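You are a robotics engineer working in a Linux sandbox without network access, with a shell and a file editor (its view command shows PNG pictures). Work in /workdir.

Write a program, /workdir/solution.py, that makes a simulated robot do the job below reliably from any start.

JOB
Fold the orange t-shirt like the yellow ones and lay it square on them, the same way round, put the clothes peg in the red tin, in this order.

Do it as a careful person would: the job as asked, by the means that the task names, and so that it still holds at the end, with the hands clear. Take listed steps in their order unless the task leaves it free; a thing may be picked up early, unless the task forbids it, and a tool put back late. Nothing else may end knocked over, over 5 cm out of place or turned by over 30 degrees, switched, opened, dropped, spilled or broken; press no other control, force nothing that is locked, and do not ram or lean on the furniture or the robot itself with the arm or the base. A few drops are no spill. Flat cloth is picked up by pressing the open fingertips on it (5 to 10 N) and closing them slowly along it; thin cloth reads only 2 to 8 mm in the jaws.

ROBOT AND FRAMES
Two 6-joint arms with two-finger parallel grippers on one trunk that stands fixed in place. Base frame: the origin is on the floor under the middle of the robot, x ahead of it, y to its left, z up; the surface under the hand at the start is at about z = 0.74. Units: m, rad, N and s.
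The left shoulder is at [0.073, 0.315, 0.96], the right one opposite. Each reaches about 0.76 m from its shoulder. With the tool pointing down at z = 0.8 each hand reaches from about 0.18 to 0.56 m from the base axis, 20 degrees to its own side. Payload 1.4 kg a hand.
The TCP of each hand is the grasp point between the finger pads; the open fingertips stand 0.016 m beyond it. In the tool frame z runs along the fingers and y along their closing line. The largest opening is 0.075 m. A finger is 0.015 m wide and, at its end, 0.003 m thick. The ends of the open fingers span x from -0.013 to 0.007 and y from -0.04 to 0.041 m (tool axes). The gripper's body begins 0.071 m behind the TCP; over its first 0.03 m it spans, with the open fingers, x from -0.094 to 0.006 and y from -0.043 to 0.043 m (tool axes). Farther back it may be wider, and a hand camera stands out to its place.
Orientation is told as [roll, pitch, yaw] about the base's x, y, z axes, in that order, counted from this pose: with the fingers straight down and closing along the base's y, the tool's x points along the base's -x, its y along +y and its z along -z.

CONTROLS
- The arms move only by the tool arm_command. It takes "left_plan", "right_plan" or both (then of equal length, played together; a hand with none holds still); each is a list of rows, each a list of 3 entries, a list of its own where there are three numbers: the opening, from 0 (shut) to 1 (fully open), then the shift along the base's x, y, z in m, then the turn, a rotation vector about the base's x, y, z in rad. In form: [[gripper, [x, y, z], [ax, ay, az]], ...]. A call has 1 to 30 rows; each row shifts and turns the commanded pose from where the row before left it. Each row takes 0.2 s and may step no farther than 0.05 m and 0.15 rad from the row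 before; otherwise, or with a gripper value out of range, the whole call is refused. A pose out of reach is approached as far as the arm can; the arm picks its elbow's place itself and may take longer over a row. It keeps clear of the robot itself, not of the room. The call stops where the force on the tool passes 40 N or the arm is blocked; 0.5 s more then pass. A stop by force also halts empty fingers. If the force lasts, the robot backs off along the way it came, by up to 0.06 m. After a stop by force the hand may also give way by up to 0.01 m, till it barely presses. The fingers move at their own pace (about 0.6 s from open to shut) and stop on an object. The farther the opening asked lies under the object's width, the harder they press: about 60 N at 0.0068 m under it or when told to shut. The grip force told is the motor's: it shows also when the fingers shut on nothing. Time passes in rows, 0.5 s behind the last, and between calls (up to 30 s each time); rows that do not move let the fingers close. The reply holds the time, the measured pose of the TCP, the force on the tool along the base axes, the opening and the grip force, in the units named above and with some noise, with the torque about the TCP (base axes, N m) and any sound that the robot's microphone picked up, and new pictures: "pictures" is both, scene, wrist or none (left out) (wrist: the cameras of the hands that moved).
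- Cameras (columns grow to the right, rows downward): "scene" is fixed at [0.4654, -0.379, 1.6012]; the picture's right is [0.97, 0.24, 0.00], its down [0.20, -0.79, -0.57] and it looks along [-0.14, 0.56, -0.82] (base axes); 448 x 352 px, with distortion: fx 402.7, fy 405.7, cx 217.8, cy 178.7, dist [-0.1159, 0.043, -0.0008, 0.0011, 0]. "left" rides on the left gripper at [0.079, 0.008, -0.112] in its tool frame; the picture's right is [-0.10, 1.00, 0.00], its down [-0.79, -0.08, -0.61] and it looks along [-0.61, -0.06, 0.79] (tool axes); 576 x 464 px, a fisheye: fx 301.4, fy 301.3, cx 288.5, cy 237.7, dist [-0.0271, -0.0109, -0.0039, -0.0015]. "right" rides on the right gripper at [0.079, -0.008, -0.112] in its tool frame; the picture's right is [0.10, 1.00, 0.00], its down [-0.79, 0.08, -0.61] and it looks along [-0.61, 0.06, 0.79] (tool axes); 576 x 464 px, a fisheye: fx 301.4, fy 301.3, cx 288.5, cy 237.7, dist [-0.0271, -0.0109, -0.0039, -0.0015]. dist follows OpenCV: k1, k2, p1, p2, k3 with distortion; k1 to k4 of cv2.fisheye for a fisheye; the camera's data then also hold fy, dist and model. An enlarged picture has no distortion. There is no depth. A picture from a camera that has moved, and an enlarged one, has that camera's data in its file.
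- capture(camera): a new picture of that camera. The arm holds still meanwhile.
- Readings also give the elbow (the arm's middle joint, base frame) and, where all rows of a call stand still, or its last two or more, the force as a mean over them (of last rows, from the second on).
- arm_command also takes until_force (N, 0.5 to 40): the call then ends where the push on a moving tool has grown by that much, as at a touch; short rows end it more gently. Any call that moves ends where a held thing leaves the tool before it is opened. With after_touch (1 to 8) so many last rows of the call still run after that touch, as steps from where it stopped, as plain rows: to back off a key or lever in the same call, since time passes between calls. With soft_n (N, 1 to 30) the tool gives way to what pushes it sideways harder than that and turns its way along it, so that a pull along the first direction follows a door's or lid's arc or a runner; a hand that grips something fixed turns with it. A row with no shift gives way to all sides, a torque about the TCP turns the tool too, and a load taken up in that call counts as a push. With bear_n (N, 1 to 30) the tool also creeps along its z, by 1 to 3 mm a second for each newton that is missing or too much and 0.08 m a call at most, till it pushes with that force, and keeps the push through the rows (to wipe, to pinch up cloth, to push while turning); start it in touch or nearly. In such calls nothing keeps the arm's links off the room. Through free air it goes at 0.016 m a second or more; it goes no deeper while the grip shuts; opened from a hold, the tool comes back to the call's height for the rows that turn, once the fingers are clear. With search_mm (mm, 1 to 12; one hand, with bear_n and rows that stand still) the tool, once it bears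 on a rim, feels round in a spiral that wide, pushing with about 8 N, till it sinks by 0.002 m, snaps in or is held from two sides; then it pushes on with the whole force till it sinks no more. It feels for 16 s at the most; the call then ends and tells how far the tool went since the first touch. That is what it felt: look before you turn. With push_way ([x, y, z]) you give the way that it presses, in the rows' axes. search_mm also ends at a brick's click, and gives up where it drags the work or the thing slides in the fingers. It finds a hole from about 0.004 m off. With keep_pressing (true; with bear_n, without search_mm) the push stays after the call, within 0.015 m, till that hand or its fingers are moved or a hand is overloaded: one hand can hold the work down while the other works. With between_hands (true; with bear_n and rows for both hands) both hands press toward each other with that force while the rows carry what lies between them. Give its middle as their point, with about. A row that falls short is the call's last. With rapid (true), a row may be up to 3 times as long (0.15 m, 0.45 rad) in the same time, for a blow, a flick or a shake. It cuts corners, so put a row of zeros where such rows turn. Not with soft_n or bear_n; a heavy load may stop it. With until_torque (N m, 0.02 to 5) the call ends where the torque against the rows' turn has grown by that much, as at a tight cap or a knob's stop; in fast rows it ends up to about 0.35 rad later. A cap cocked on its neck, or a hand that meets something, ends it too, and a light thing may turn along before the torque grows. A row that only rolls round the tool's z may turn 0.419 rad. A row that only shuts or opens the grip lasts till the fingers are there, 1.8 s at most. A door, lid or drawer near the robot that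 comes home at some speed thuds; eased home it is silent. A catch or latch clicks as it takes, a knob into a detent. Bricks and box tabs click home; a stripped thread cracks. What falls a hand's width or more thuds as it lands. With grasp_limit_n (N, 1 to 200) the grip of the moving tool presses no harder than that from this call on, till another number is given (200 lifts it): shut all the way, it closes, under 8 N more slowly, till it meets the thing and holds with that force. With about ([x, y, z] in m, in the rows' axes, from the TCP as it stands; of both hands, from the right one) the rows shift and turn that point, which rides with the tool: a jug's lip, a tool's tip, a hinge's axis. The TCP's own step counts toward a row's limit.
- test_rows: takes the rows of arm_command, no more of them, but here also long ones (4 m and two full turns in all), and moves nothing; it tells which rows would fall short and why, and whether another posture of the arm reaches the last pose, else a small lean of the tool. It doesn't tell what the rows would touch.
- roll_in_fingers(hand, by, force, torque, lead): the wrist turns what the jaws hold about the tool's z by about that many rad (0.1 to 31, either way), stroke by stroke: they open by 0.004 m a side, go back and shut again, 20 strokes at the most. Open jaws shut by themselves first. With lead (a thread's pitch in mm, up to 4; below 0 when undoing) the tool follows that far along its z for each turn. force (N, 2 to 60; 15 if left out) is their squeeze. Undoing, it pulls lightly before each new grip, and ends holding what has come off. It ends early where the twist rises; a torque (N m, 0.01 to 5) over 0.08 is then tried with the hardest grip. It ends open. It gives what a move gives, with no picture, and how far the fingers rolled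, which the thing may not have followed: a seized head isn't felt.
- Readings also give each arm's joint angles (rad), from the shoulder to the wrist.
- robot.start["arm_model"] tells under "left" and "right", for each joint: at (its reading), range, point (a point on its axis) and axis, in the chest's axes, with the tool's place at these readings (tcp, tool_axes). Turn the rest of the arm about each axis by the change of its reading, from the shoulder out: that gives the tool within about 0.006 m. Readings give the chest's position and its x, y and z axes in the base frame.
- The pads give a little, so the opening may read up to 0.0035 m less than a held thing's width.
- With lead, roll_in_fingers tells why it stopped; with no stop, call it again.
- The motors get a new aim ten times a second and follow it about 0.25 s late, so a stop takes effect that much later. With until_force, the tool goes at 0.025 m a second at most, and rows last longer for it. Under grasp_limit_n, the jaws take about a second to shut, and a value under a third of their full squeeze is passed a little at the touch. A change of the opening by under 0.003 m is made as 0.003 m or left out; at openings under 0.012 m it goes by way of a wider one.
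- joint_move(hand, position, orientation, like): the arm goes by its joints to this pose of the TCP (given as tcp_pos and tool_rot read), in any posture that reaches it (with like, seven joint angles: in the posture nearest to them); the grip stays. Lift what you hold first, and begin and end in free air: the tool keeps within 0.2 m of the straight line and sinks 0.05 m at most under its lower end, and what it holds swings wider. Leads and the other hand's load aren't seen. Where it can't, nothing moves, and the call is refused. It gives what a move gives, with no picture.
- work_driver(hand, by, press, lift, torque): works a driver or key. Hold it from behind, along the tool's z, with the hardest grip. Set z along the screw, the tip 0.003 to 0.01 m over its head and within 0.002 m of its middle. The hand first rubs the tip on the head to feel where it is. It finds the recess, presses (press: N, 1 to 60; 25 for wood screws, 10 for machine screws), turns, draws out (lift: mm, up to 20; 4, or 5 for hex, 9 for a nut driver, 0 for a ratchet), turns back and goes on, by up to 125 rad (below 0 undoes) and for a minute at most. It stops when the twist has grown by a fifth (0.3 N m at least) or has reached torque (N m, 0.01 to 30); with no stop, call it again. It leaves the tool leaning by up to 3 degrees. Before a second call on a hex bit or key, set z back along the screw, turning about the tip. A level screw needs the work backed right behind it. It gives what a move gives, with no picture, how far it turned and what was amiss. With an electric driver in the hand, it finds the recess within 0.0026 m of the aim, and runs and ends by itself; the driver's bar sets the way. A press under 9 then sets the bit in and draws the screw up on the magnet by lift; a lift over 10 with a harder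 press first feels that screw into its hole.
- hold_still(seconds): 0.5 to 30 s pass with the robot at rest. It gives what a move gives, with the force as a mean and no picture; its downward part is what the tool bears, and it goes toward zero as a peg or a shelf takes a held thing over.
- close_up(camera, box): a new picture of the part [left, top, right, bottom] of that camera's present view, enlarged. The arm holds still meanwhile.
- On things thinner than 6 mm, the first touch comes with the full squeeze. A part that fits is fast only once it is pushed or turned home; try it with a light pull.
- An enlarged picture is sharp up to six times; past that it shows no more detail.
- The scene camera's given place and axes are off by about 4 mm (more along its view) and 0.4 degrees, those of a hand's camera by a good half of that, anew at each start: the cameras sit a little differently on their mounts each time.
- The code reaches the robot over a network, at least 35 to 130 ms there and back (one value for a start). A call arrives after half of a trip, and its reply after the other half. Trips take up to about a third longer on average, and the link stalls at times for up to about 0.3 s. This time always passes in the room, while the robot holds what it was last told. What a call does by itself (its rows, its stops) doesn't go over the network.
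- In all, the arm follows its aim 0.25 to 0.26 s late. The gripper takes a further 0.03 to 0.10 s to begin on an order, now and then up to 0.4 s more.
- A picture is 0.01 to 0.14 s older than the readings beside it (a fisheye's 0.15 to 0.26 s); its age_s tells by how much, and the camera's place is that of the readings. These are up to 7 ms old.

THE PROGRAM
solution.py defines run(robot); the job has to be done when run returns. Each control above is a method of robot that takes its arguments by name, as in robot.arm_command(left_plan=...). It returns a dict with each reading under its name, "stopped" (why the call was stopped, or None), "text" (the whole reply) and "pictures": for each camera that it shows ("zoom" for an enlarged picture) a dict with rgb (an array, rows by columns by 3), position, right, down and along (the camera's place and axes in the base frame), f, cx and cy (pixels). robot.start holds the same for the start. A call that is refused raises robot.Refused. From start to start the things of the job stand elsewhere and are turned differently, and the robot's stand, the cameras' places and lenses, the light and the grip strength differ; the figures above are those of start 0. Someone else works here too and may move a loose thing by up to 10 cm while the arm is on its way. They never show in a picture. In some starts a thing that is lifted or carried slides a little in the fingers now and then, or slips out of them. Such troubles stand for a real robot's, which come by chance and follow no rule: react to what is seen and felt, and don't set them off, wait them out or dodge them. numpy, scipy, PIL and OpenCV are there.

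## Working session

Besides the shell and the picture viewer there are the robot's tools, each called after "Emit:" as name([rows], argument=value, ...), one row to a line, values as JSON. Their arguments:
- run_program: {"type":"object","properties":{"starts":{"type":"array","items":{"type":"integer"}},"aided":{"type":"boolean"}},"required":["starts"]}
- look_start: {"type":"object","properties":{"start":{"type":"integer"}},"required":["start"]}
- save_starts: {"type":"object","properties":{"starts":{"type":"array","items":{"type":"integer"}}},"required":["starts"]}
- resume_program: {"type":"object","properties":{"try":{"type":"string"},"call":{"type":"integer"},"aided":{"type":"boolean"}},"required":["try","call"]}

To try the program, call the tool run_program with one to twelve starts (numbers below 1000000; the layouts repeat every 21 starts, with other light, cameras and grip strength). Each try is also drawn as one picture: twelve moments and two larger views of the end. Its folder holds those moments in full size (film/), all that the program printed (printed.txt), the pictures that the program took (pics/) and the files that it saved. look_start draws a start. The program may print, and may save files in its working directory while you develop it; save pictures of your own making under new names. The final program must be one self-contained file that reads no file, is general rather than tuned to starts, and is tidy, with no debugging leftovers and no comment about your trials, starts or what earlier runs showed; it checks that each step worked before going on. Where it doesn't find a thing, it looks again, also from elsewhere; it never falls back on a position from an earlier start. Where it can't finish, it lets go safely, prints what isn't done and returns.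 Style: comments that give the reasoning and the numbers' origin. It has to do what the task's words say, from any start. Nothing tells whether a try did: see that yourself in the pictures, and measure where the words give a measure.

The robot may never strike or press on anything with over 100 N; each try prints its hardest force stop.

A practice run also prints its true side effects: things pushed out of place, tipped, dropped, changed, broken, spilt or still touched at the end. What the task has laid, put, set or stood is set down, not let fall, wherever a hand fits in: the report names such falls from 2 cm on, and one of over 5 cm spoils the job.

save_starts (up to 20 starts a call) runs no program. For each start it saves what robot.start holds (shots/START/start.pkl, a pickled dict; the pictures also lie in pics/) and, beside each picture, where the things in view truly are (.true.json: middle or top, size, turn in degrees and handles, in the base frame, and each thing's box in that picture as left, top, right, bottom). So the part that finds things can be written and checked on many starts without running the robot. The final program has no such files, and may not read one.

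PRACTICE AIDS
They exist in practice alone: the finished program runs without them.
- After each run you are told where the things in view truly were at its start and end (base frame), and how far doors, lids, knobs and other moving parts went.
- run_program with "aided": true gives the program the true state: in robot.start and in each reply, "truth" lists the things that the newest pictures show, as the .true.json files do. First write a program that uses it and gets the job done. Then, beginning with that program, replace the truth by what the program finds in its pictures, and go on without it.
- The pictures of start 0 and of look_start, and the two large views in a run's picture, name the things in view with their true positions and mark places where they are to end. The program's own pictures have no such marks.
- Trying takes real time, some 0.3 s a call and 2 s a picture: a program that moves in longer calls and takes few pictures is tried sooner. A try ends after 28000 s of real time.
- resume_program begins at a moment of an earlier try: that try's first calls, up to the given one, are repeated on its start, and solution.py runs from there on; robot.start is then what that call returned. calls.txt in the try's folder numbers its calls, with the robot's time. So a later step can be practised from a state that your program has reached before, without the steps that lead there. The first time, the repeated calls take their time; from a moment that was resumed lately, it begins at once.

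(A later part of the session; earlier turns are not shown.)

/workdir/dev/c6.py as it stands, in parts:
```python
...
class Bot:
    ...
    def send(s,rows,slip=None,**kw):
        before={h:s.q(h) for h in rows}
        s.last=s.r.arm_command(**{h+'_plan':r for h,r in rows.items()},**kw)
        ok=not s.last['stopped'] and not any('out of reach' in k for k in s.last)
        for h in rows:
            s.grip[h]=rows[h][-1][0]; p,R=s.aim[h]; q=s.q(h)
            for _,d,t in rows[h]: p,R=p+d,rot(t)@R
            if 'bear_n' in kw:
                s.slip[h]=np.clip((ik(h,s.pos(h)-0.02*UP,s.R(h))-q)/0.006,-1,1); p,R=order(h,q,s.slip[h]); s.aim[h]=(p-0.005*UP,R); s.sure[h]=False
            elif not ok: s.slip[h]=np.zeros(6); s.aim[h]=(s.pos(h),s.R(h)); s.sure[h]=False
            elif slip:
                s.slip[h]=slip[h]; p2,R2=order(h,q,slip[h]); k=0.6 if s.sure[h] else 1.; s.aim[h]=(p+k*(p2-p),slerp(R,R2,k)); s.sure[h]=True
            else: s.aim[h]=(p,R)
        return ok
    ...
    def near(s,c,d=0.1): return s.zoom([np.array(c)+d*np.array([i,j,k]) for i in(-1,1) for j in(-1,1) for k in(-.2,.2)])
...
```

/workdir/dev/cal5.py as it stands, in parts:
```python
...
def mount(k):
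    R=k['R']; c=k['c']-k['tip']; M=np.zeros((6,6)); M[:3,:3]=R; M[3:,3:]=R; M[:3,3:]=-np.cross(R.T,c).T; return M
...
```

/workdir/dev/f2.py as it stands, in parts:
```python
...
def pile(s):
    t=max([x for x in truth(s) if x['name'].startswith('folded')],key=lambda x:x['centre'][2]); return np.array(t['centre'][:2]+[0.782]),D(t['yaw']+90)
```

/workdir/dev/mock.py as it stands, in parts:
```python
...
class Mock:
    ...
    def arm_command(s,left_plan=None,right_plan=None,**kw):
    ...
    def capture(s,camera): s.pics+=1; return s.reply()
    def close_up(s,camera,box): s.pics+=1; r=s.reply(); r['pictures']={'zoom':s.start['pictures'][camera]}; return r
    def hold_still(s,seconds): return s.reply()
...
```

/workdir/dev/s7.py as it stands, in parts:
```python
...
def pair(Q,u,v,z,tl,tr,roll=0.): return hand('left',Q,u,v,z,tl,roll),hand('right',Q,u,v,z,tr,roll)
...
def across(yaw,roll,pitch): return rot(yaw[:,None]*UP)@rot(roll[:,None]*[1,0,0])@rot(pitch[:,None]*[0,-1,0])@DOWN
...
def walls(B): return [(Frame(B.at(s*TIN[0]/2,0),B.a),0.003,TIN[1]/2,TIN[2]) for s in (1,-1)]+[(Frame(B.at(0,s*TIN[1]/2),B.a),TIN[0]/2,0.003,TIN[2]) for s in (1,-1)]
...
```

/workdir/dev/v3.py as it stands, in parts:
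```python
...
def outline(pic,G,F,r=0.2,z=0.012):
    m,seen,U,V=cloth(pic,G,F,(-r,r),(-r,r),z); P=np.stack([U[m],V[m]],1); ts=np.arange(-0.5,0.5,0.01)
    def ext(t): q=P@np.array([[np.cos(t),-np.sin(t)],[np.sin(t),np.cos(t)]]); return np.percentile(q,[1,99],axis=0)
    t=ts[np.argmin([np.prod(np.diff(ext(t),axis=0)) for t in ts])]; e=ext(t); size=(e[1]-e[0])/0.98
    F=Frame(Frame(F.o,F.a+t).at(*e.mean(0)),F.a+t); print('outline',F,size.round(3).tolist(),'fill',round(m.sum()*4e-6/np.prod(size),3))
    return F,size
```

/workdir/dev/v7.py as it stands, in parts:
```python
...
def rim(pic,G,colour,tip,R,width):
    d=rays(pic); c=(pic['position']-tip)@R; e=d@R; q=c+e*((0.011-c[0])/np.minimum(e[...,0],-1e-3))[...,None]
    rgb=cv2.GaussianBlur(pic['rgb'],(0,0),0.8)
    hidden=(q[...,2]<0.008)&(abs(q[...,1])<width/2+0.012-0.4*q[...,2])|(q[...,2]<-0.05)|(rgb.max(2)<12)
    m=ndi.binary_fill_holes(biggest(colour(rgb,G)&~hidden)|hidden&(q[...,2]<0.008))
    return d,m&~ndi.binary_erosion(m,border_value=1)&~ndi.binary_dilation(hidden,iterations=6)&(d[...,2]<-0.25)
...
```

View /workdir/dev/o.png

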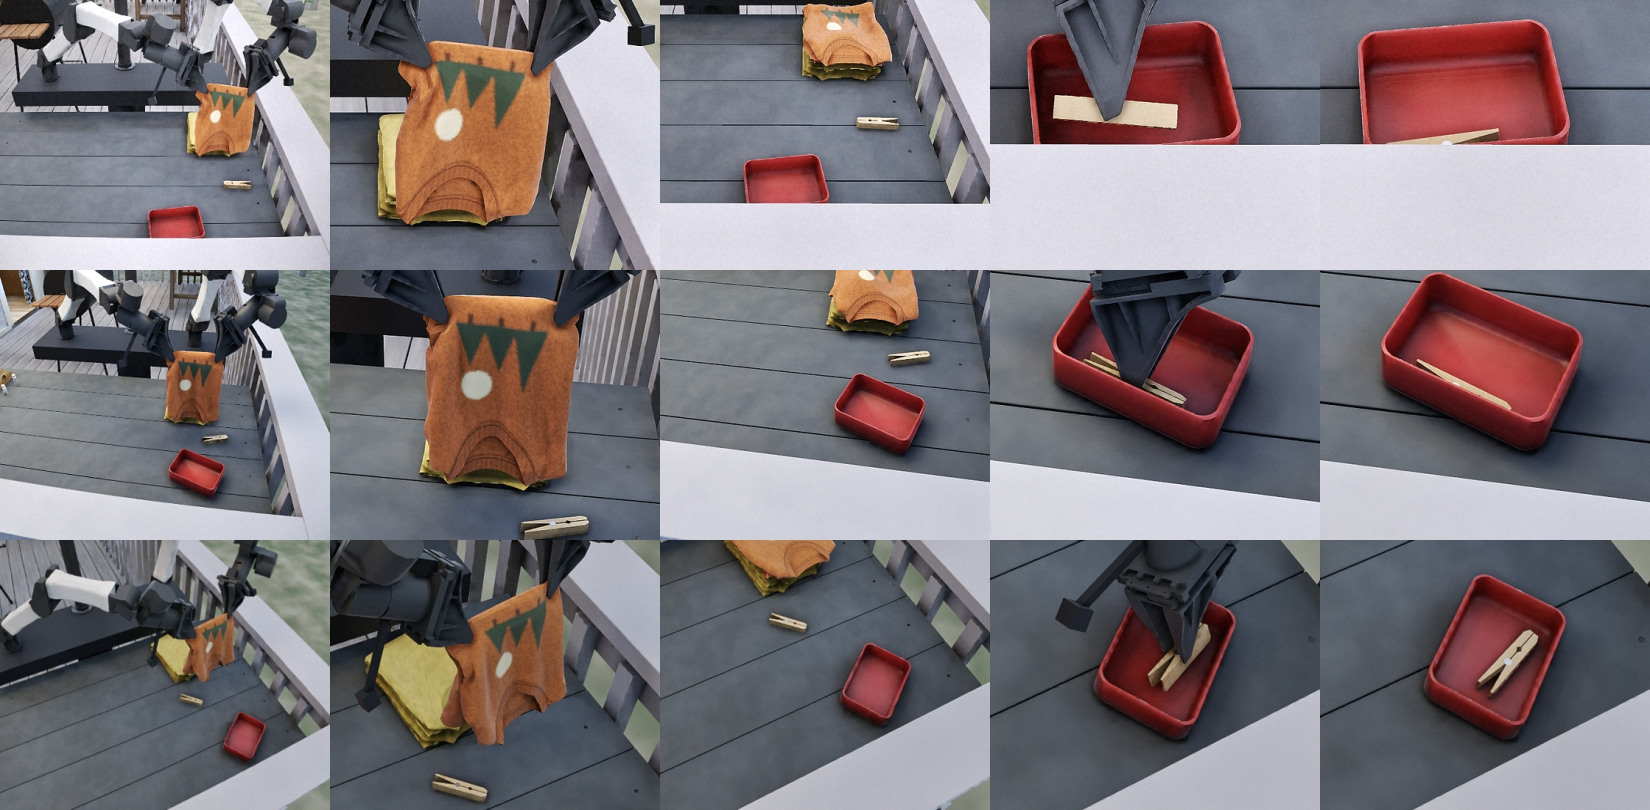

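```bash
cd /workdir/dev; cat mk3.sh mk1.py mock.py | cut -c1-260; echo; grep -hE "left the tool" ../runs/*/log.txt | awk '{print $2}' | sort | uniq -c; grep -hE "^ *[0-9.]+ [a-z0-9]+\+ " ../runs/02[3456]_start*/log.txt | awk '{print $2}' | sort | uniq -c; ls ../runs/026_start212; cat ../runs/026_start212/pics/141_left.json | tr -d ' \n' | cut -c1-700; echo; head -c 1200 ../runs/026_start212/calls.txt
```

```text
python3 mock.py $1 mk1.py 2>&1 | awk '/== start/{printf "\n%s ",$3; g=0; u=0} /TIGHT/{t=$0; sub(/\[\[.*/,"",t); gsub(/ |TIGHT|\x27/,"",t); pend=t; next} /unre/{if(u++<2)printf "%s;",$0} /Error|Trace/{printf "%s;",$0} /^place/{if(g==0)printf "%s;",$0; g=2} {if(
def match(pic,G,shape,F,*a,_m=match,**k): return (F,0,0)
def outline(pic,G,F,r=0,z=0): return F,np.array([0.225,0.185])
def strip(pic,G,F,*a): return F,0.18
def calibrate(shots,F): return {h:np.zeros(12) for h in SIDES},F,[0]
def keep(*a): pass
def find_pile(pic,G,T): return T,0,0
def things(r,n): return []
def find_shirt(pic,G): o,u,v,a=frame(_tr('orange')); return Frame(o,a),0,0
def _tr(n): return [t for t in M.start['truth'] if t['name'].startswith(n)][0]
def scene_pile(b,T=None):
    t=max([t for t in M.start['truth'] if t['name'].startswith('folded')],key=lambda t:t['centre'][2]); return Frame(t['centre'],D(t['yaw']+90))
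def find_box(pic,G,colour,size,c,r): t=_tr('clothes' if size==PEG else 'peg tin'); return Frame(t.get('centre',t.get('top')),D(t['yaw'])),0
"mock.py START: runs solution.py on a kinematic stand-in, to catch errors and tight clearances"
import sys,os,copy,builtins
from base import load,truth
import f2,cmodel,c4
from c4 import *
class Refused(Exception): pass
class Mock:
    Refused=Refused
    def __init__(s,n):
        s.start=load(n); s.start['truth']=truth(n); s.L={k:v for k,v in s.start.items() if 'joints allow' not in k}; s.L['stopped']=None; s.L['text']=''; s.n=0; s.pics=0
        s.aim={h:(np.array(s.L[h+'_tcp_pos']),Rot.from_euler('xyz',s.L[h+'_tool_rot']).as_matrix()@DOWN) for h in SIDES}; s.q={h:ik(h,*s.aim[h]) for h in SIDES}
    def reply(s):
        for h in SIDES:
            p,R=fk(h,s.q[h]); s.L[h+'_tcp_pos']=p.tolist(); s.L[h+'_tool_rot']=Rot.from_matrix(R@DOWN).as_euler('xyz').tolist()
        s.n+=1; return dict(s.L)
    def arm_command(s,left_plan=None,right_plan=None,**kw):
        pl={h:r for h,r in zip(SIDES,(left_plan,right_plan)) if r}; N={len(r) for r in pl.values()}; assert len(N)==1 and 1<=max(N)<=30; worst={}
        for i in range(max(N)):
            for h,r in pl.items():
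                g,d,t=r[i]; assert 0<=g<=1 and np.linalg.norm(d)<=0.05*(3 if kw.get('rapid') else 1) and np.linalg.norm(t)<=0.15*(3 if kw.get('rapid') else 1),r[i]
                s.aim[h]=(s.aim[h][0]+d,rot(t)@s.aim[h][1]); qa=ik(h,*s.aim[h])-SAG; s.q[h]=np.clip(s.q[h],qa-band(s.q[h]),qa+band(s.q[h])); s.L[h+'_width']=max(0.003,g*0.075)
                s.L[h+'_wrist_force']=[0,0,kw.get('bear_n',0)]
            cf={}
            for h in SIDES: p,R=fk(h,s.q[h]); cf[h]=[np.array(a)[None] for a in f2.conf(h,p+R@TIP,R)]
            for k,v in cmodel.dists(f2.CP,cf,np.zeros(1))[0].items(): worst[k]=min(worst.get(k,9),v[0])
        if 'bear_n' in kw:
            for h in pl:
                p,R=fk(h,s.q[h]); low=(p+R@TIP)[2]-abs(R[2,1])*s.L[h+'_width']/2; p[2]-=np.clip(low-0.746,-0.02,0.03); s.q[h]=ik(h,p,R); s.aim[h]=fk(h,s.q[h]+SAG+band(s.q[h])*np.sign(ik(h,p-0.02*UP,R)-s.q[h]))
        s.L['time']+=0.2*max(N)+0.6
        if min(worst.values())<0.02: builtins.print('      TIGHT',{k:int(v*1000) for k,v in worst.items() if v<0.02},[np.round(fk(h,s.q[h])[0],2).tolist() for h in SIDES])
        return s.reply()
    def joint_move(s,hand,position,orientation,like=None):
        s.aim[hand]=(np.array(position),Rot.from_euler('xyz',orientation).as_matrix()@DOWN); s.q[hand]=ik(hand,*s.aim[hand]); return s.reply()
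    def capture(s,camera): s.pics+=1; return s.reply()
    def close_up(s,camera,box): s.pics+=1; r=s.reply(); r['pictures']={'zoom':s.start['pictures'][camera]}; return r
    def hold_still(s,seconds): return s.reply()
src=open('../solution.py').read().replace("with open('log.txt','a') as f: builtins.print(*a,file=f)","builtins.print(*a)"); g={}; exec(src,g)
if len(sys.argv)>2: exec(open(sys.argv[2]).read(),g)
os.makedirs('/tmp/mock',exist_ok=True); os.chdir('/tmp/mock')
for n in sys.argv[1].split(','):
    m=g['M']=Mock(int(n)); builtins.print('== start',n); g['run'](m); builtins.print('time',round(m.L['time']),'calls',m.n,'pics',m.pics)

     56 jaws
      2 topeg+
     20 totin+
calls.txt
film
film.png
kept.pkl
log.txt
pics
printed.txt
solution.py
{"position":[0.5347,0.1597,1.049],"right":[-0.8665,0.3477,-0.3582],"down":[0.1055,0.829,0.5493],"along":[0.4879,0.4382,-0.755],"f":301.4,"cx":288.5,"cy":237.7,"fy":301.3,"dist":[-0.0271,-0.0109,-0.0039,-0.0015],"model":"fisheye","age_s":0.206}

1 3.0 s arm_command
2 3.1 s close_up
3 3.5 s close_up
4 7.9 s arm_command
5 9.2 s hold_still
6 9.3 s capture
7 11.9 s arm_command
8 13.2 s hold_still
9 13.3 s capture
10 15.3 s arm_command
11 16.6 s hold_still
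12 16.7 s capture
13 18.9 s arm_command
14 20.2 s hold_still
15 20.3 s capture
16 22.3 s arm_command
17 23.6 s hold_still
18 23.7 s capture
19 28.1 s arm_command
20 32.6 s arm_command
21 33.9 s hold_still
22 34.0 s capture
23 36.4 s arm_command
24 37.8 s hold_still
25 37.9 s capture
26 41.1 s arm_command
27 42.4 s hold_still
28 42.5 s capture
29 44.5 s arm_command
30 45.9 s hold_still
31 46.0 s capture
32 48.0 s arm_command
33 49.3 s hold_still
34 49.3 s capture
35 53.5 s arm_command
36 54.8 s hold_still
37 54.9 s capture
38 58.9 s arm_command
39 60.2 s hold_still
40 60.3 s capture
41 62.2 s arm_command
42 64.0 s arm_command
43 71.6 s arm_command
44 73.3 s arm_command
45 75.1 s arm_command
46 77.5 s arm_command
47 78.8 s hold_still
48 78.9 s capture
49 81.0 s arm_command
50 82.8 s arm_command
51 85.8 s arm_command
52 87.0 s arm_command
53 91.5 s arm_command
54 95.8 s arm_command
55 99.6 s arm_command
56 100.6 s arm_command
57 106.5 s arm_command
58 106.5 s close_up
59 110.8 s
```

```bash
mkdir -p /workdir/dev/fin && cd /workdir/dev/fin && cat > a_core.py <<'E'
"""Fold the orange t-shirt, lay it on the yellow ones, then put the clothes peg in the red tin.

The yellow shirts lie face up, with their sides and their lower half folded under. The orange one
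gets there in two movements, and stays face up throughout:

1. Both hands pinch it on the line of its left side fold and lift it until it hangs. Laid down with
   a swing to the right and back, it comes to lie on both its sides: a strip as wide as the pile.
2. Both hands pinch the strip across its middle and lift it, so that it hangs double. Its ends are
   set on the collar edge of the pile, and the fold is laid back to the opposite edge.

The arms are soft, and their readings are some degrees off. So every command allows for the joints'
friction, the readings are first calibrated on the outline of the flat shirt, and whatever a hand
is to touch is measured shortly before with a hand's camera.

Units are m, rad and N. A pose is (place of the fingertips, rotation matrix of the tool).
"""
from collections import namedtuple

import cv2
import numpy as np
from scipy import ndimage
from scipy.optimize import least_squares
from scipy.spatial.transform import Rotation

HANDS = ('left', 'right')
UP = np.array([0.0, 0.0, 1.0])
TABLE = 0.74                            # height of the table top
DOWN = np.diag([-1.0, 1.0, -1.0])       # the tool with its fingers straight down
TIP = np.array([-0.003, 0.0, 0.014])    # middle of the fingers' ends, from the TCP in tool axes
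LENS = np.array([0.082, 0.0, -0.126])   # the hand's camera, from the fingertips in tool axes


class Stuck(Exception):
    """A step has failed in a way that trying again will not mend."""


# ------------------------------------------------------------------------------------- geometry

def rot(vector):
    return Rotation.from_rotvec(vector).as_matrix()


def turn_between(start, end):
    """The rotation vector, in base axes, that takes one orientation to another."""
    return Rotation.from_matrix(end @ start.T).as_rotvec()


def blend(start, end, share):
    return rot(share * turn_between(start, end)) @ start


def tool(yaw=0.0, pitch=0.0, roll=0.0):
    """Orientation with the fingers swung ahead by pitch and to the left by roll, heading along yaw."""
    return rot([0, 0, yaw]) @ rot([0, -pitch, 0]) @ rot([roll, 0, 0]) @ DOWN


def heading(angle):
    return np.array([np.cos(angle), np.sin(angle), 0.0])


def bearing(vector):
    return np.arctan2(vector[1], vector[0])


def level_length(vector):
    return np.hypot(vector[0], vector[1])


def steps(limit, step):
    """Values from -limit to limit, both included."""
    return np.arange(-limit, limit + step / 2, step)


def combinations(*axes):
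    """All combinations of the given values, as one flat array for each axis."""
    return [axis.ravel() for axis in np.meshgrid(*axes, indexing='ij')]


class Frame:
    """A place and direction on the table: u runs along the direction, v to the left of it."""

    def __init__(self, origin, angle=0.0):
        self.origin = np.array([origin[0], origin[1], TABLE])
        self.angle = angle
        self.u, self.v = heading(angle), heading(angle + np.pi / 2)

    def at(self, u, v, height=0.0):
        return self.origin + u * self.u + v * self.v + height * UP

    def of(self, points):
        return np.array([(points - self.origin) @ self.u, (points - self.origin) @ self.v])

    def moved(self, u, v, turn=0.0):
        return Frame(self.at(u, v), self.angle + turn)


# -------------------------------------------------------------------------------- model of an arm

# Sizes as in the robot's arm model: where the first joint stands, the second joint's offset from
# it, the three links, and the way from the fifth joint to the TCP in tool axes.
BASE = {'left': np.array([0.06, 0.3, 0.96]), 'right': np.array([0.06, -0.3, 0.96])}
OFFSET, UPPER, FORE, LINK = 0.02, 0.264, 0.2522, 0.074
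WRIST = np.array([0.044, 0.0, 0.1663])
# Middle and half width of the three wrist joints' ranges, less 0.03 rad at either stop.
WRIST_MIDDLE, WRIST_RANGE = np.array([-0.24, 0.0, 0.0]), np.array([1.54, 1.54, 2.06])
# Measured on the arm: each joint's stiffness in N m/rad, and how far its own weight pulls it down.
STIFFNESS = np.array([80.0, 80.0, 80.0, 10.0, 10.0, 10.0])
SAG = np.array([0.0, 0.004, 0.004, 0.0, 0.0, 0.0])
BREAKAWAY = 0.006   # travel of a joint over which its friction builds up or changes its sign


def forward(hand, q):
    """TCP and orientation at these joint angles."""
    out = heading(q[0])
    upper, fore, link = np.cumsum(q[1:4])

    def ray(slope):
        return np.cos(slope) * out + np.sin(slope) * UP

    z = np.cos(q[4]) * ray(link) + np.sin(q[4]) * np.cross(UP, out)
    below = ray(link - np.pi / 2)
    x = np.cos(q[5]) * below + np.sin(q[5]) * np.cross(z, below)
    R = np.stack([x, np.cross(z, x), z], 1)
    wrist = BASE[hand] + OFFSET * out + UPPER * ray(upper) + FORE * ray(fore) + LINK * ray(link)
    return wrist + R @ WRIST, R


def inverse(hand, tcp, R):
    """Joint angles, elbow up, and the span that the two long links must bridge. Takes arrays too."""
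    wx, wy, wz = np.moveaxis(tcp - R @ WRIST - BASE[hand], -1, 0)
    x, z = R[..., 0], R[..., 2]
    base = np.arctan2(wy, wx)
    c, s = np.cos(base), np.sin(base)
    link = np.arctan2(z[..., 2], z[..., 0] * c + z[..., 1] * s)
    out, up = np.hypot(wx, wy) - OFFSET - LINK * np.cos(link), wz - LINK * np.sin(link)
    span = np.hypot(out, up)
    d = np.clip(span, 0.05, UPPER + FORE - 1e-6)
    upper = np.arctan2(up, out) + np.arccos((d * d + UPPER ** 2 - FORE ** 2) / (2 * d * UPPER))
    fore = np.arctan2(up, out) - np.arccos((d * d + FORE ** 2 - UPPER ** 2) / (2 * d * FORE))
    below = np.stack([np.sin(link) * c, np.sin(link) * s, -np.cos(link)], -1)
    q = [base, upper, fore - upper, (link - fore + np.pi) % (2 * np.pi) - np.pi,
         np.arcsin(np.clip(z[..., 1] * c - z[..., 0] * s, -1, 1)),
         np.arctan2((np.cross(below, x) * z).sum(-1), (below * x).sum(-1))]
    return np.stack(q, -1), span


def angles_for(hand, tip, R):
    return inverse(hand, tip - R @ TIP, R)[0]


def strain(hand, tip, R, spare):
    """How far a pose lies beyond the arm's reach less a spare length; 0.1 rad counts as 1 cm."""
    q, span = inverse(hand, tip - R @ TIP, R)
    wrist = 0.1 * (abs(q[..., 3:] - WRIST_MIDDLE) - WRIST_RANGE).max(-1)
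    return np.maximum(0, spare + np.maximum.reduce([span - UPPER - FORE, 0.1 - span, wrist]))


def lean(hand, tip, R, spare):
    """The orientation leant outward as little as it takes to bring the pose within reach."""
    axis = np.cross(tip - BASE[hand], UP)
    angles = np.arange(0, 1.6, 0.01)
    options = rot(angles[:, None] * axis / np.linalg.norm(axis)) @ R
    return options[np.argmin(strain(hand, tip, options, spare) + 0.004 * angles)]


def command(hand, q, drag):
    """The TCP pose to ask for, so that the joints come to rest at q.

    Friction stops each joint short of its aim by a dead band, measured by coming to one pose from
    both sides. drag tells for each joint, from -1 to 1, which way it is being pulled through it.
    """
    dead_band = np.array([0.006, 0.016 + 0.016 * np.cos(q[1]), 0.017, 0.0255, 0.023, 0.023])
    return forward(hand, q + SAG + dead_band * drag)


def yield_under(hand, q, force):
    """How far beyond q the joints must be aimed for the fingertips to press down with this force."""
    def height(angles):
        tcp, R = forward(hand, angles)
        return (tcp + R @ TIP)[2]

    levers = np.array([(height(q + 1e-5 * axis) - height(q)) / 1e-5 for axis in np.eye(6)])
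    return -force * levers / STIFFNESS


def hand_points(width):
    """Points on fingers, gripper body and camera, from the fingertips in tool axes."""
    fingers = [(x, side * (width / 2 + 0.004 + 0.4 * back), -back)
               for back in np.arange(0, 0.09, 0.012) for x in (0.01, -0.01 - 0.65 * back)
               for side in (1, -1)]
    body = [(x, y, z) for x in (0.01, -0.04, -0.092) for y in (-0.05, 0.05)
            for z in (-0.085, -0.115, -0.17)]
    camera = [LENS + (x, y, z) for x in (-0.017, 0.017) for y in (-0.025, 0.025) for z in (-0.022, 0.008)]
    return np.array(fingers + body + camera)


Block = namedtuple('Block', 'frame half_u half_v height')
PLATE = Block(Frame((0, 0)), 0.164, 0.436, 0.118)   # the plate that carries the arms


def clash(tip, R, points, blocks):
    """How deep these points of the hand reach into any block; below 0, the gap. Takes arrays too."""
    places = tip[..., None, :] + points @ np.swapaxes(R, -1, -2)
    depths = []
    for block in blocks:
        u, v = block.frame.of(places)
        inside = [block.half_u - abs(u), block.half_v - abs(v), TABLE + block.height - places[..., 2]]
        depths.append(np.minimum.reduce(inside).max(-1))
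    return np.maximum.reduce(depths)


# ------------------------------------------------------------------------------ arms and cameras

NARROW = 0.2    # an opening at which the fingers hide little from the hand's camera
AXES = ('right', 'down', 'along')


def corrected(pic, errors):
    """A hand's picture with its camera where it truly was.

    errors holds six offsets of the joints' readings, then the camera's shift and turn on its mount.
    """
    tcp_read, R_read = forward(pic['hand'], pic['q'])
    tcp, R = forward(pic['hand'], pic['q'] + errors[:6])
    turn = R @ rot(errors[9:]) @ R_read.T
    position = tcp + R @ (R_read.T @ (pic['position'] - tcp_read) + errors[6:9])
    return dict(pic, position=position, **{axis: turn @ pic[axis] for axis in AXES})


class Rig:
    """The robot, moved by poses of the fingertips, with friction and reading errors allowed for."""

    def __init__(self, robot):
        self.robot, self.reply = robot, robot.start
        self.scene = robot.start['pictures']['scene']
        self.scene_grey = table_grey(self.scene)
        self.grip = dict.fromkeys(HANDS, NARROW)
        self.errors = {hand: np.zeros(12) for hand in HANDS}
        self.drag = {hand: np.zeros(6) for hand in HANDS}
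        # Rows are steps from the commanded pose, which no reading tells, so it is tracked here.
        self.aim = {hand: command(hand, self.angles(hand), 0) for hand in HANDS}
        self.tracked = dict.fromkeys(HANDS, False)

    def reading(self, hand):
        """TCP and orientation as the robot reads them."""
        R = Rotation.from_euler('xyz', self.reply[hand + '_tool_rot']).as_matrix() @ DOWN
        return np.array(self.reply[hand + '_tcp_pos']), R

    def angles(self, hand):
        return inverse(hand, *self.reading(hand))[0]

    def pose(self, hand):
        """Where the fingertips truly are."""
        tcp, R = forward(hand, self.angles(hand) + self.errors[hand][:6])
        return tcp + R @ TIP, R

    def as_read(self, hand, pose, spare=0.014):
        """What the readings will show once the hand truly has this pose."""
        tip = np.array(pose[0], float)
        q = angles_for(hand, tip, lean(hand, tip, pose[1], spare))
        tcp, R = forward(hand, q - self.errors[hand][:6])
        return tcp + R @ TIP, R

    def width(self, hand):
        return self.reply[hand + '_width']

    def stopped(self, why=''):
        return bool(self.reply['stopped']) and why in self.reply['stopped']

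    def holds(self, hand, least):
        """Whether something at least this thick is between the shut fingers."""
        if self.stopped():
            self.reply = self.robot.hold_still(seconds=1.0)   # jaws that lost their thing shut first
        return self.width(hand) >= least

    def send(self, rows, drag=None, **options):
        """Play rows and follow the commanded pose. True if they ran to their end."""
        self.reply = self.robot.arm_command(**{hand + '_plan': rows[hand] for hand in rows}, **options)
        done = not self.stopped() and not any('out of reach' in name for name in self.reply)
        for hand in rows:
            self.grip[hand] = rows[hand][-1][0]
            tcp, R = self.aim[hand]
            for _, shift, turn in rows[hand]:
                tcp, R = tcp + shift, rot(turn) @ R
            if not done:
                # A call that ends early leaves the measured pose as the commanded one.
                tcp, R = self.reading(hand)
                self.drag[hand], self.tracked[hand] = np.zeros(6), False
            elif drag:
                # Where the arm came to rest hints at the command too; leaning on that stops drift.
                hint = command(hand, self.angles(hand), drag[hand])
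                trust = 0.6 if self.tracked[hand] else 1.0
                tcp, R = tcp + trust * (hint[0] - tcp), blend(R, hint[1], trust)
                self.drag[hand], self.tracked[hand] = drag[hand], True
            self.aim[hand] = tcp, R
        if self.stopped('passed its limit'):
            raise Stuck('a hand has met something in its way')
        return done

    def follow(self, ways, speed, spare, **options):
        """Go in straight lines through poses given as readings, the hands in step."""
        q = {hand: self.angles(hand) for hand in ways}
        starts = {hand: (tcp + R @ TIP, R) for hand in ways for tcp, R in [self.reading(hand)]}
        aim, drag, rows = dict(self.aim), dict(self.drag), {hand: [] for hand in ways}
        for poses in zip(*ways.values()):
            ends = {hand: (tip, lean(hand, tip, R, spare)) for hand, (tip, R) in zip(ways, poses)}
            # A row lasts 0.2 s; 0.65 rad/s is about as fast as rows may turn.
            seconds = max(max(np.linalg.norm(ends[hand][0] - tip) / speed,
                              np.linalg.norm(turn_between(R, ends[hand][1])) / 0.65)
                          for hand, (tip, R) in starts.items())
            count = max(1, int(np.ceil(seconds / 0.2)))
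            for share in np.arange(1, count + 1) / count:
                moves = {}
                for hand, (tip, R) in starts.items():
                    tip = tip + share * (ends[hand][0] - tip)
                    new = angles_for(hand, tip, lean(hand, tip, blend(R, ends[hand][1], share), spare))
                    drag[hand] = np.clip(drag[hand] + (new - q[hand]) / BREAKAWAY, -1, 1)
                    tcp, R = command(hand, new, drag[hand])
                    moves[hand] = tcp - aim[hand][0], turn_between(aim[hand][1], R)
                    q[hand], aim[hand] = new, (tcp, R)
                # Steps that leaning or friction has made too long for one row are split.
                parts = 1 + int(max(max(np.linalg.norm(shift) / 0.049, np.linalg.norm(turn) / 0.148)
                                    for shift, turn in moves.values()))
                for hand, (shift, turn) in moves.items():
                    rows[hand] += [[self.grip[hand], (shift / parts).tolist(), (turn / parts).tolist()]] * parts
            starts = ends
        total = max(map(len, rows.values()))
        return all(self.send({hand: rows[hand][first:first + 30] for hand in ways},
                             drag if first + 30 >= total else None, **options)
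                   for first in range(0, total, 30))

    def move(self, speed=0.22, within=None, **ways):
        """Take each hand named through its list of poses.

        A hand that ends farther than within from its last pose is sent there again, and so is one
        that a stop or the end of its reach has left 2 cm short.
        """
        spare = 0.014
        ways = {hand: [self.as_read(hand, pose, spare) for pose in way] for hand, way in ways.items()}
        done = self.follow(ways, speed, spare)
        for _ in range(2):
            limit = within if done else within or 0.02
            if limit is None or self.stopped('left the tool'):
                return
            off = {hand: way[-1:] for hand, way in ways.items() for tcp, R in [self.reading(hand)]
                   if np.linalg.norm(tcp + R @ TIP - way[-1][0]) > limit}
            if not off:
                return
            spare += 0 if done else 0.01
            done = self.follow(off, min(speed, 0.1), spare)

    def move_both(self, pairs, speed):
        self.move(speed, left=[pair[0] for pair in pairs], right=[pair[1] for pair in pairs])

    def press(self, force, **poses):
        """Set the fingertips down at these poses, then let the joints' own springs press them on."""
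        rows, drag = {}, {}
        for hand, pose in poses.items():
            q = angles_for(hand, *self.as_read(hand, pose))
            beyond = yield_under(hand, q, force)
            arriving = np.clip(self.drag[hand] + (q - self.angles(hand)) / BREAKAWAY, -1, 1)
            drag[hand] = np.clip(arriving + beyond / 0.01, -1, 1)
            (tcp, R), rows[hand] = self.aim[hand], []
            # Two rows come down, four build up the push.
            for part, push in ((0.5, 0), (1, 0), (1, 0.25), (1, 0.5), (1, 0.75), (1, 1)):
                goal = command(hand, q + push * beyond, arriving + push * (drag[hand] - arriving))
                shift, turn = part * (goal[0] - tcp), part * turn_between(R, goal[1])
                rows[hand].append([self.grip[hand], shift.tolist(), turn.tolist()])
                tcp, R = tcp + shift, rot(turn) @ R
        if self.send(rows):
            self.drag.update(drag)

    def jaws(self, hands, openings, sink=0.0, **options):
        """Run the jaws through these openings, a row each, sinking by so much in every row."""
        rows = [[float(opening), [0, 0, -sink], [0, 0, 0]] for opening in openings]
        return self.send(dict.fromkeys(hands, rows), **options)

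    def look(self, hand):
        """A picture from this hand's camera."""
        # The arm trails its command and the picture its readings, by about 0.25 s each.
        self.reply = self.robot.hold_still(seconds=0.7)
        pic = self.robot.capture(camera=hand)['pictures'][hand]
        pic = dict(pic, hand=hand, q=self.angles(hand), width=self.width(hand))
        pic = dict(corrected(pic, self.errors[hand]), read=pic)
        return dict(pic, grey=table_grey(pic))

    def overview(self, xs, ys):
        """An enlarged picture of this part of the table from the scene camera."""
        corners = project(self.scene, np.array([(x, y, TABLE) for x in xs for y in ys]))
        size = np.array(self.scene['rgb'].shape[1::-1])
        low = np.clip(corners.min(0), 0, size - 20)
        high = np.clip(corners.max(0), low + 20, size)
        reply = self.robot.close_up(camera='scene', box=[int(edge) for edge in (*low, *high)])
        return dict(reply['pictures']['zoom'], grey=self.scene_grey)


E
cat > b_vision.py <<'E'
# --------------------------------------------------------------------------------------- seeing

def project(pic, points):
    """Pixels (column, row) of points in the base frame; far outside for what is out of view."""
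    x, y, z = ((points - pic['position']) @ pic[axis] for axis in AXES)
    if pic.get('model') == 'fisheye':
        radius = np.maximum(np.hypot(x, y), 1e-9)
        angle = np.arctan2(radius, z)
        seen = angle < 1.15     # the rim of the fisheye's image circle
        scale = angle * (1 + sum(k * angle ** (2 * i + 2) for i, k in enumerate(pic['dist']))) / radius
        u, v = x * scale, y * scale
    else:
        seen = z > 0.01
        u, v = x / np.maximum(z, 0.01), y / np.maximum(z, 0.01)
        if pic.get('model') == 'radial':
            k1, k2, p1, p2, k3 = pic['dist']
            r2 = u * u + v * v
            seen &= r2 < 1.2    # farther out the polynomial folds back into the picture
            gain = 1 + k1 * r2 + k2 * r2 ** 2 + k3 * r2 ** 3
            u, v = (u * gain + 2 * p1 * u * v + p2 * (r2 + 2 * u * u),
                    v * gain + 2 * p2 * u * v + p1 * (r2 + 2 * v * v))
    pixels = np.stack([pic['f'] * u + pic['cx'], pic.get('fy', pic['f']) * v + pic['cy']], -1)
    return np.where(seen[..., None], pixels, -1e4)


def fisheye_rays(pic):
    """The direction in which each pixel of a hand's picture looks, in the camera's own axes."""
    row, column = np.indices(pic['rgb'].shape[:2])
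    x, y = (column - pic['cx']) / pic['f'], (row - pic['cy']) / pic['fy']
    angle = radius = np.maximum(np.hypot(x, y), 1e-9)
    for _ in range(6):
        angle = radius / (1 + sum(k * angle ** (2 * i + 2) for i, k in enumerate(pic['dist'])))
    return np.stack([x * np.sin(angle) / radius, y * np.sin(angle) / radius, np.cos(angle)], -1)


def plan_view(pic, frame, height, us, vs, cell=0.002):
    """The picture as seen from straight above, true for things at this height over the table.

    Gives the colours (black where out of view) and each cell's u and v in the frame.
    """
    u, v = np.meshgrid(np.arange(*us, cell), np.arange(*vs, cell), indexing='ij')
    pixels = project(pic, frame.at(u[..., None], v[..., None], height)).astype(np.float32)
    return cv2.remap(pic['rgb'], pixels[..., 0], pixels[..., 1], cv2.INTER_LINEAR), u, v


def table_grey(pic):
    """The colour of the bare table. Judging colours against it cancels light and colour cast."""
    rgb = plan_view(pic, Frame((0, 0)), 0, (0.22, 0.78), (-0.45, 0.43), 0.01)[0].reshape(-1, 3)
    dull = rgb[(np.ptp(rgb, axis=1) < 0.33 * rgb.max(1)) & (rgb.max(1) > 50)]
    return np.median(dull, 0) if len(dull) else np.full(3, 128.0)


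def tones(pic, rgb):
    """Hue in degrees (red is 0), saturation and brightness (the table's is 1) of a picture's colours."""
    hsv = cv2.cvtColor((rgb / pic['grey']).astype(np.float32), cv2.COLOR_RGB2HSV)
    return (hsv[..., 0] + 60) % 360 - 60, hsv[..., 1], hsv[..., 2]


def largest(mask):
    """The largest patch of a mask, without specks and with its holes (prints, seams) filled."""
    labels, count = ndimage.label(ndimage.binary_opening(mask))
    if not count:
        return np.zeros_like(mask)
    return ndimage.binary_fill_holes(labels == 1 + np.argmax(np.bincount(labels.ravel())[1:]))


# The limits of the colours enclose each thing's tones, in light and in shade, for all three cameras.

def orange(hue, sat, light):
    return (hue > 14) & (hue < 38) & (sat > 0.27) & (light > 0.6)


def yellow_top(hue, sat, light):
    """Yellow that faces the sky: the pile's sides are darker, and would widen its outline."""
    mask = (hue > 37) & (hue < 75) & (sat > 0.16) & (light > 0.9)
    patch = largest(mask)
    if not patch.any():
        return patch
    return ndimage.binary_opening(mask & (light > 0.8 * np.percentile(light[patch], 70)), iterations=2)


def wood(hue, sat, light):
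    return (hue > 22) & (hue < 44) & (sat > 0.15) & (sat < 0.45) & (light > 1.05)


def red(hue, sat, light):
    return (hue > -18) & (hue < 14) & (sat > 0.35)


def bare(hue, sat, light):
    return (sat < 0.2) & (light > 0.45) & (light < 1.45)


def mirrored(half):
    return np.array(half + [(u, -v) for u, v in half[-2:0:-1]])


# Outlines and sizes are measured on the things themselves. A garment's u points to its collar; the
# flat shirt's origin is the middle of its hem, the pile's its centre.
Garment = namedtuple('Garment', 'colour height outline')
SHIRT = Garment(orange, 0.003, mirrored([(0, 0), (0, 0.167), (0.266, 0.167), (0.248, 0.203), (0.343, 0.26),
                                         (0.412, 0.147), (0.453, 0.054), (0.439, 0)]))
PILE = Garment(yellow_top, 0.04, mirrored([(-0.108, 0), (-0.108, 0.075), (-0.096, 0.087), (0.085, 0.087),
                                           (0.097, 0.075), (0.108, 0.054), (0.098, 0.03), (0.098, 0)]))
PILE_SIZE, PILE_TOP = np.array([0.229, 0.189]), 0.042
Box = namedtuple('Box', 'colour length width height')
PEG = Box(wood, 0.084, 0.017, 0.015)
TIN = Box(red, 0.14, 0.10, 0.04)

# misfit is about 0.1 for a thing in plain view. Up to GOOD its place can be worked with; up to
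# ROUGH it is partly hidden, and tells only where to look next.
Fit = namedtuple('Fit', 'frame misfit')
GOOD, ROUGH = 0.22, 0.6


def match(pic, garment, guess, centre, radius, shift, turns, area, cell=0.002, pull=0.0):
    """Slide and turn a garment's outline, within a radius round a point of it, onto the picture.

    Its colour counts for a place and any other against it; dark cells may be the arm in front of
    it, and count for neither. pull favours the guess along edges that fix nothing. The misfit is
    what lies on the wrong side of the outline, plus what is lacking of the area that should show.
    """
    half, slide = int(radius / cell), int(shift / cell)
    shape = np.zeros((2 * (half + slide) + 1,) * 2, np.float32)
    corners = (garment.outline - centre)[:, ::-1] / cell + half + slide
    cv2.fillPoly(shape, [(corners * 16).round().astype(np.int32)], 1, shift=4)
    offsets = np.arange(-slide, slide + 1) * cell
    span = (-half * cell, (half + 0.5) * cell)
    best_score, best = -np.inf, None
    for turn in turns:
        frame = guess.moved(*centre, turn)
        rgb, u, v = plan_view(pic, frame, garment.height, span, span, cell)
        hue, sat, light = tones(pic, rgb)
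        votes = np.where(garment.colour(hue, sat, light), 1.0, -1.0 * (light > 0.5))
        votes = (votes * (np.hypot(u, v) < radius) * cell ** 2).astype(np.float32)
        scores = cv2.matchTemplate(shape, votes, cv2.TM_CCORR)
        scores = scores - pull * (offsets[:, None] ** 2 + offsets ** 2 + (radius * turn) ** 2)
        i, j = np.unravel_index(scores.argmax(), scores.shape)
        if scores[i, j] > best_score:
            inside = shape[i:i + 2 * half + 1, j:j + 2 * half + 1] > 0
            wrong = abs(votes[inside == (votes < 0)]).sum()
            lacking = max(0.0, area - votes[inside & (votes > 0)].sum())
            best_score = scores[i, j]
            best = Fit(frame.moved(-offsets[i] - centre[0], -offsets[j] - centre[1]), (wrong + lacking) / area)
    return best


def fit_shirt(pic):
    """The flat shirt, sought coarsely over the middle of the table and then finely."""
    middle = (0.22, 0)
    rough = match(pic, SHIRT, Frame((0.25, -0.14)), middle, 0.45, 0.2, steps(0.7, 0.05), 0.14, cell=0.006)
    return match(pic, SHIRT, rough.frame, middle, 0.33, 0.02, steps(0.05, 0.01), 0.14)


def fit_pile(pic, near):
    """The top of the yellow pile, sought coarsely round a place and then finely."""
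    rough = match(pic, PILE, Frame(near.origin), (0, 0), 0.3, 0.16, steps(0.6, 0.1), 0.033, cell=0.006)
    return match(pic, PILE, rough.frame, (0, 0), 0.17, 0.02, steps(0.1, 0.01), 0.033)


def footprint(pic, box, near, radius):
    """Where things of a box's colour and height stand, in 1 mm cells round a place, with u and v.

    An upright convex thing covers its footprint both in the plan view of the table and in that of
    its top, and nothing else in both, however slanting the camera's view.
    """
    mask, span = True, (-radius, radius)
    for height in (0, box.height):
        rgb, u, v = plan_view(pic, near, height, span, span, 0.001)
        patches = ndimage.binary_closing(ndimage.binary_opening(box.colour(*tones(pic, rgb))), iterations=3)
        mask = mask & ndimage.binary_fill_holes(patches)
    return mask, u, v


def table_outline(pic):
    """The convex outline of the table top in the base frame. The railing's slats are too narrow for it."""
    rgb, x, y = plan_view(pic, Frame((0, 0)), 0, (0.1, 1.0), (-0.5, 0.7), 0.004)
    mask = ndimage.binary_closing(bare(*tones(pic, rgb)), iterations=1)
    mask = largest(ndimage.binary_opening(mask, iterations=7))
    return cv2.convexHull(np.c_[x[mask], y[mask]].astype(np.float32)) if mask.any() else None


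def fit_box(pic, box, near, radius=0.2):
    """The patch on the table that is most like the box in size; 0.1 m of difference is a misfit of 1."""
    mask, u, v = footprint(pic, box, near, radius)
    table, best = table_outline(pic), Fit(near, np.inf)
    for contour in cv2.findContours(mask.astype(np.uint8), cv2.RETR_EXTERNAL, cv2.CHAIN_APPROX_SIMPLE)[0]:
        cells = cv2.boxPoints(cv2.minAreaRect(contour)) * 0.001 - radius
        corners = near.at(cells[:, 1:], cells[:, :1])
        short, long = sorted((corners[1] - corners[0], corners[2] - corners[1]), key=level_length)
        misfit = np.hypot(level_length(long) - box.length, level_length(short) - box.width) / 0.1
        frame = Frame(corners.mean(0), bearing(long))
        if misfit < best.misfit and table is not None and cv2.pointPolygonTest(table, frame.origin[:2].tolist(), False) > 0:
            best = Fit(frame, misfit)
    return best


def edge_line(mask, along, across, span, end):
    """The straight line, across as a function of along, on the low (end 0) or high (-1) side of a mask."""
    rows = np.flatnonzero((along[:, 0] > span[0]) & (along[:, 0] < span[1]) & mask.any(1))
    if len(rows) < 10:
        return None
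    a = along[rows, 0]
    b = np.array([across[row, mask[row]][end] for row in rows]) + (0.001 if end else -0.001)   # half a cell
    weights = np.ones(len(rows))
    for _ in range(6):
        line = np.poly1d(np.polyfit(a, b, 1, w=weights))
        weights = 1 / np.hypot(1, (b - line(a)) / 0.003)    # bulges of over 3 mm count less
    return line


def fit_strip(pic, guess):
    """Frame (from the middle of the hem), length and width of the shirt with its sides folded under."""
    rgb, u, v = plan_view(pic, guess, 0.006, (-0.06, 0.52), (-0.2, 0.2))
    mask = largest(orange(*tones(pic, rgb)))
    right, left = (edge_line(mask, u, v, (0.03, 0.4), end) for end in (0, -1))
    if right is None:
        return None
    hem = edge_line(mask.T, v.T, u.T, (right(0) + 0.02, left(0) - 0.02), 0)
    if hem is None:
        return None
    middle = (right + left) / 2
    start = hem(middle(0))
    return guess.moved(start, middle(0), np.arctan(middle[1])), u[mask].max() - start, (left - right)(0.22)


def lies_square(pic, pile):
    """Whether the folded shirt has the pile's size and lies on its edges."""
    rgb, u, v = plan_view(pic, pile, PILE_TOP + 0.015, (-0.2, 0.2), (-0.2, 0.2))
    mask = largest(orange(*tones(pic, rgb)))
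    if not mask.any():
        return False
    # The 1st and 99th percentiles pass over the collar's tips; they span 98 % of a rectangle.
    edges = np.percentile([u[mask], v[mask]], [1, 99], axis=1) / 0.98
    misses = np.r_[edges[0] + PILE_SIZE / 2, edges[1] - PILE_SIZE / 2, edges[1] - edges[0] - PILE_SIZE]
    return abs(misses).max() < 0.025 + 0.01     # the job's limit, and what the measure may be off by


def peg_in_tin(pic, tin):
    """Whether the peg shows through the tin's opening, with no part of it out over the rim."""
    rgb, u, v = plan_view(pic, tin, TIN.height, (-0.11, 0.11), (-0.09, 0.09), 0.001)
    hue, sat, light = tones(pic, rgb)
    # Inside the tin the wood lies in shade and is tinged by the red walls.
    peg = largest(ndimage.binary_closing((hue > 18) & (hue < 60) & (sat > 0.15) & (light > 0.8), iterations=3))
    within = (abs(u) < TIN.length / 2) & (abs(v) < TIN.width / 2)
    area = (peg & within).sum() * 1e-6
    return area > 0.25 * PEG.length * PEG.width and (peg & ~within).sum() < 0.05 * peg.sum()


# ---------------------------------------------------------------------------------- calibration

# The usual size of the errors, in the order of corrected(). The joints' add up to the 2 to 6 degrees
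# by which a hand is off, most of it in the soft wrist; the mount's are 2 mm and a quarter degree.
USUAL_ERRORS = np.r_[np.radians([0.45, 0.7, 0.8, 1.3, 1.3, 2.3]), [0.002] * 3, [0.004] * 3]


def shirt_edge_rays(pic):
    """Rays, in the camera's axes, to where a hand's picture shows the shirt's edge on the table."""
    own = fisheye_rays(pic)
    rays = own @ np.array([pic[axis] for axis in AXES])
    rgb = cv2.GaussianBlur(pic['rgb'], (0, 0), 0.8)
    # Edges made by the fingers, the gripper's body or the black corners are not the shirt's. They
    # are found where each ray passes the plane of the fingers' near side, 11 mm off their middle.
    tcp, R = forward(pic['hand'], pic['q'] + pic['errors'][:6])
    lens, in_tool = (pic['position'] - tcp) @ R - TIP, rays @ R
    _, y, z = np.moveaxis(lens + in_tool * (0.011 - lens[0]) / np.minimum(in_tool[..., :1], -1e-3), -1, 0)
    behind_tips = z < 0.008
    hidden = behind_tips & (abs(y) < pic['width'] / 2 + 0.012 - 0.4 * z) | (z < -0.05) | (rgb.max(2) < 12)
    mask = ndimage.binary_fill_holes(largest(orange(*tones(pic, rgb)) & ~hidden) | hidden & behind_tips)
    edge = mask & ~ndimage.binary_erosion(mask, border_value=1) & ~ndimage.binary_dilation(hidden, iterations=6)
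    return own[edge & (rays[..., 2] < -0.4)][::6]   # flatter rays tell little about places on the table


def outline_distance(points, outline):
    sides, offsets = np.roll(outline, -1, 0) - outline, points[:, None] - outline
    share = np.clip((offsets * sides).sum(2) / (sides * sides).sum(1), 0, 1)
    return np.linalg.norm(offsets - share[..., None] * sides, axis=2).min(1)


def solve_errors(pics, guess):
    """Both arms' errors and the shirt's frame that put its edges, in all pictures, on its outline.

    None if the pictures do not agree on one, as when the shirt has been moved between them.
    """
    views = [(pic['read'], rays) for pic in pics for rays in [shirt_edge_rays(pic)] if len(rays) > 15]

    def unpack(x):
        errors = {'left': x[:12] * USUAL_ERRORS, 'right': x[12:24] * USUAL_ERRORS}
        return errors, guess.moved(0.01 * x[24], 0.01 * x[25], 0.02 * x[26])    # the guess's usual errors

    def misses(x):
        """For each view, how far its rays pass from the outline, in units of 1 mm and one pixel."""
        errors, shirt = unpack(x)
        for pic, own in views:
            pic = corrected(pic, errors[pic['hand']])
            rays = own @ np.array([pic[axis] for axis in AXES])
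            steep = np.maximum(-rays[:, 2], 0.1)
            lengths = (pic['position'][2] - TABLE - SHIRT.height) / steep
            points = shirt.of(pic['position'] + lengths[:, None] * rays).T
            yield outline_distance(points, SHIRT.outline) * steep / np.hypot(0.001, 0.0025 * lengths)

    def residuals(x, outlier):
        # Neighbouring rays err alike, so a view weighs only as much as 15 independent ones.
        return np.concatenate([x] + [outlier * np.sqrt(np.log1p((miss / outlier) ** 2) * 15 / len(miss))
                                     for miss in misses(x)])

    x = np.zeros(27)
    for outlier in (20, 6, 2):  # ever stricter, so that a rough start still finds the outline
        x = least_squares(residuals, x, args=(outlier,), max_nfev=25).x
    agreeing = [pic['hand'] for (pic, _), miss in zip(views, misses(x)) if np.median(miss) < 3]
    return unpack(x) if all(agreeing.count(hand) >= 4 for hand in HANDS) else None


E
sed -i "s/pic = dict(corrected(pic, self.errors\[hand\]), read=pic)/pic = dict(corrected(pic, self.errors[hand]), read=pic, errors=self.errors[hand])/" a_core.py; grep -n "read=pic" a_core.py
```

```text
384:        pic = dict(corrected(pic, self.errors[hand]), read=pic, errors=self.errors[hand])
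```

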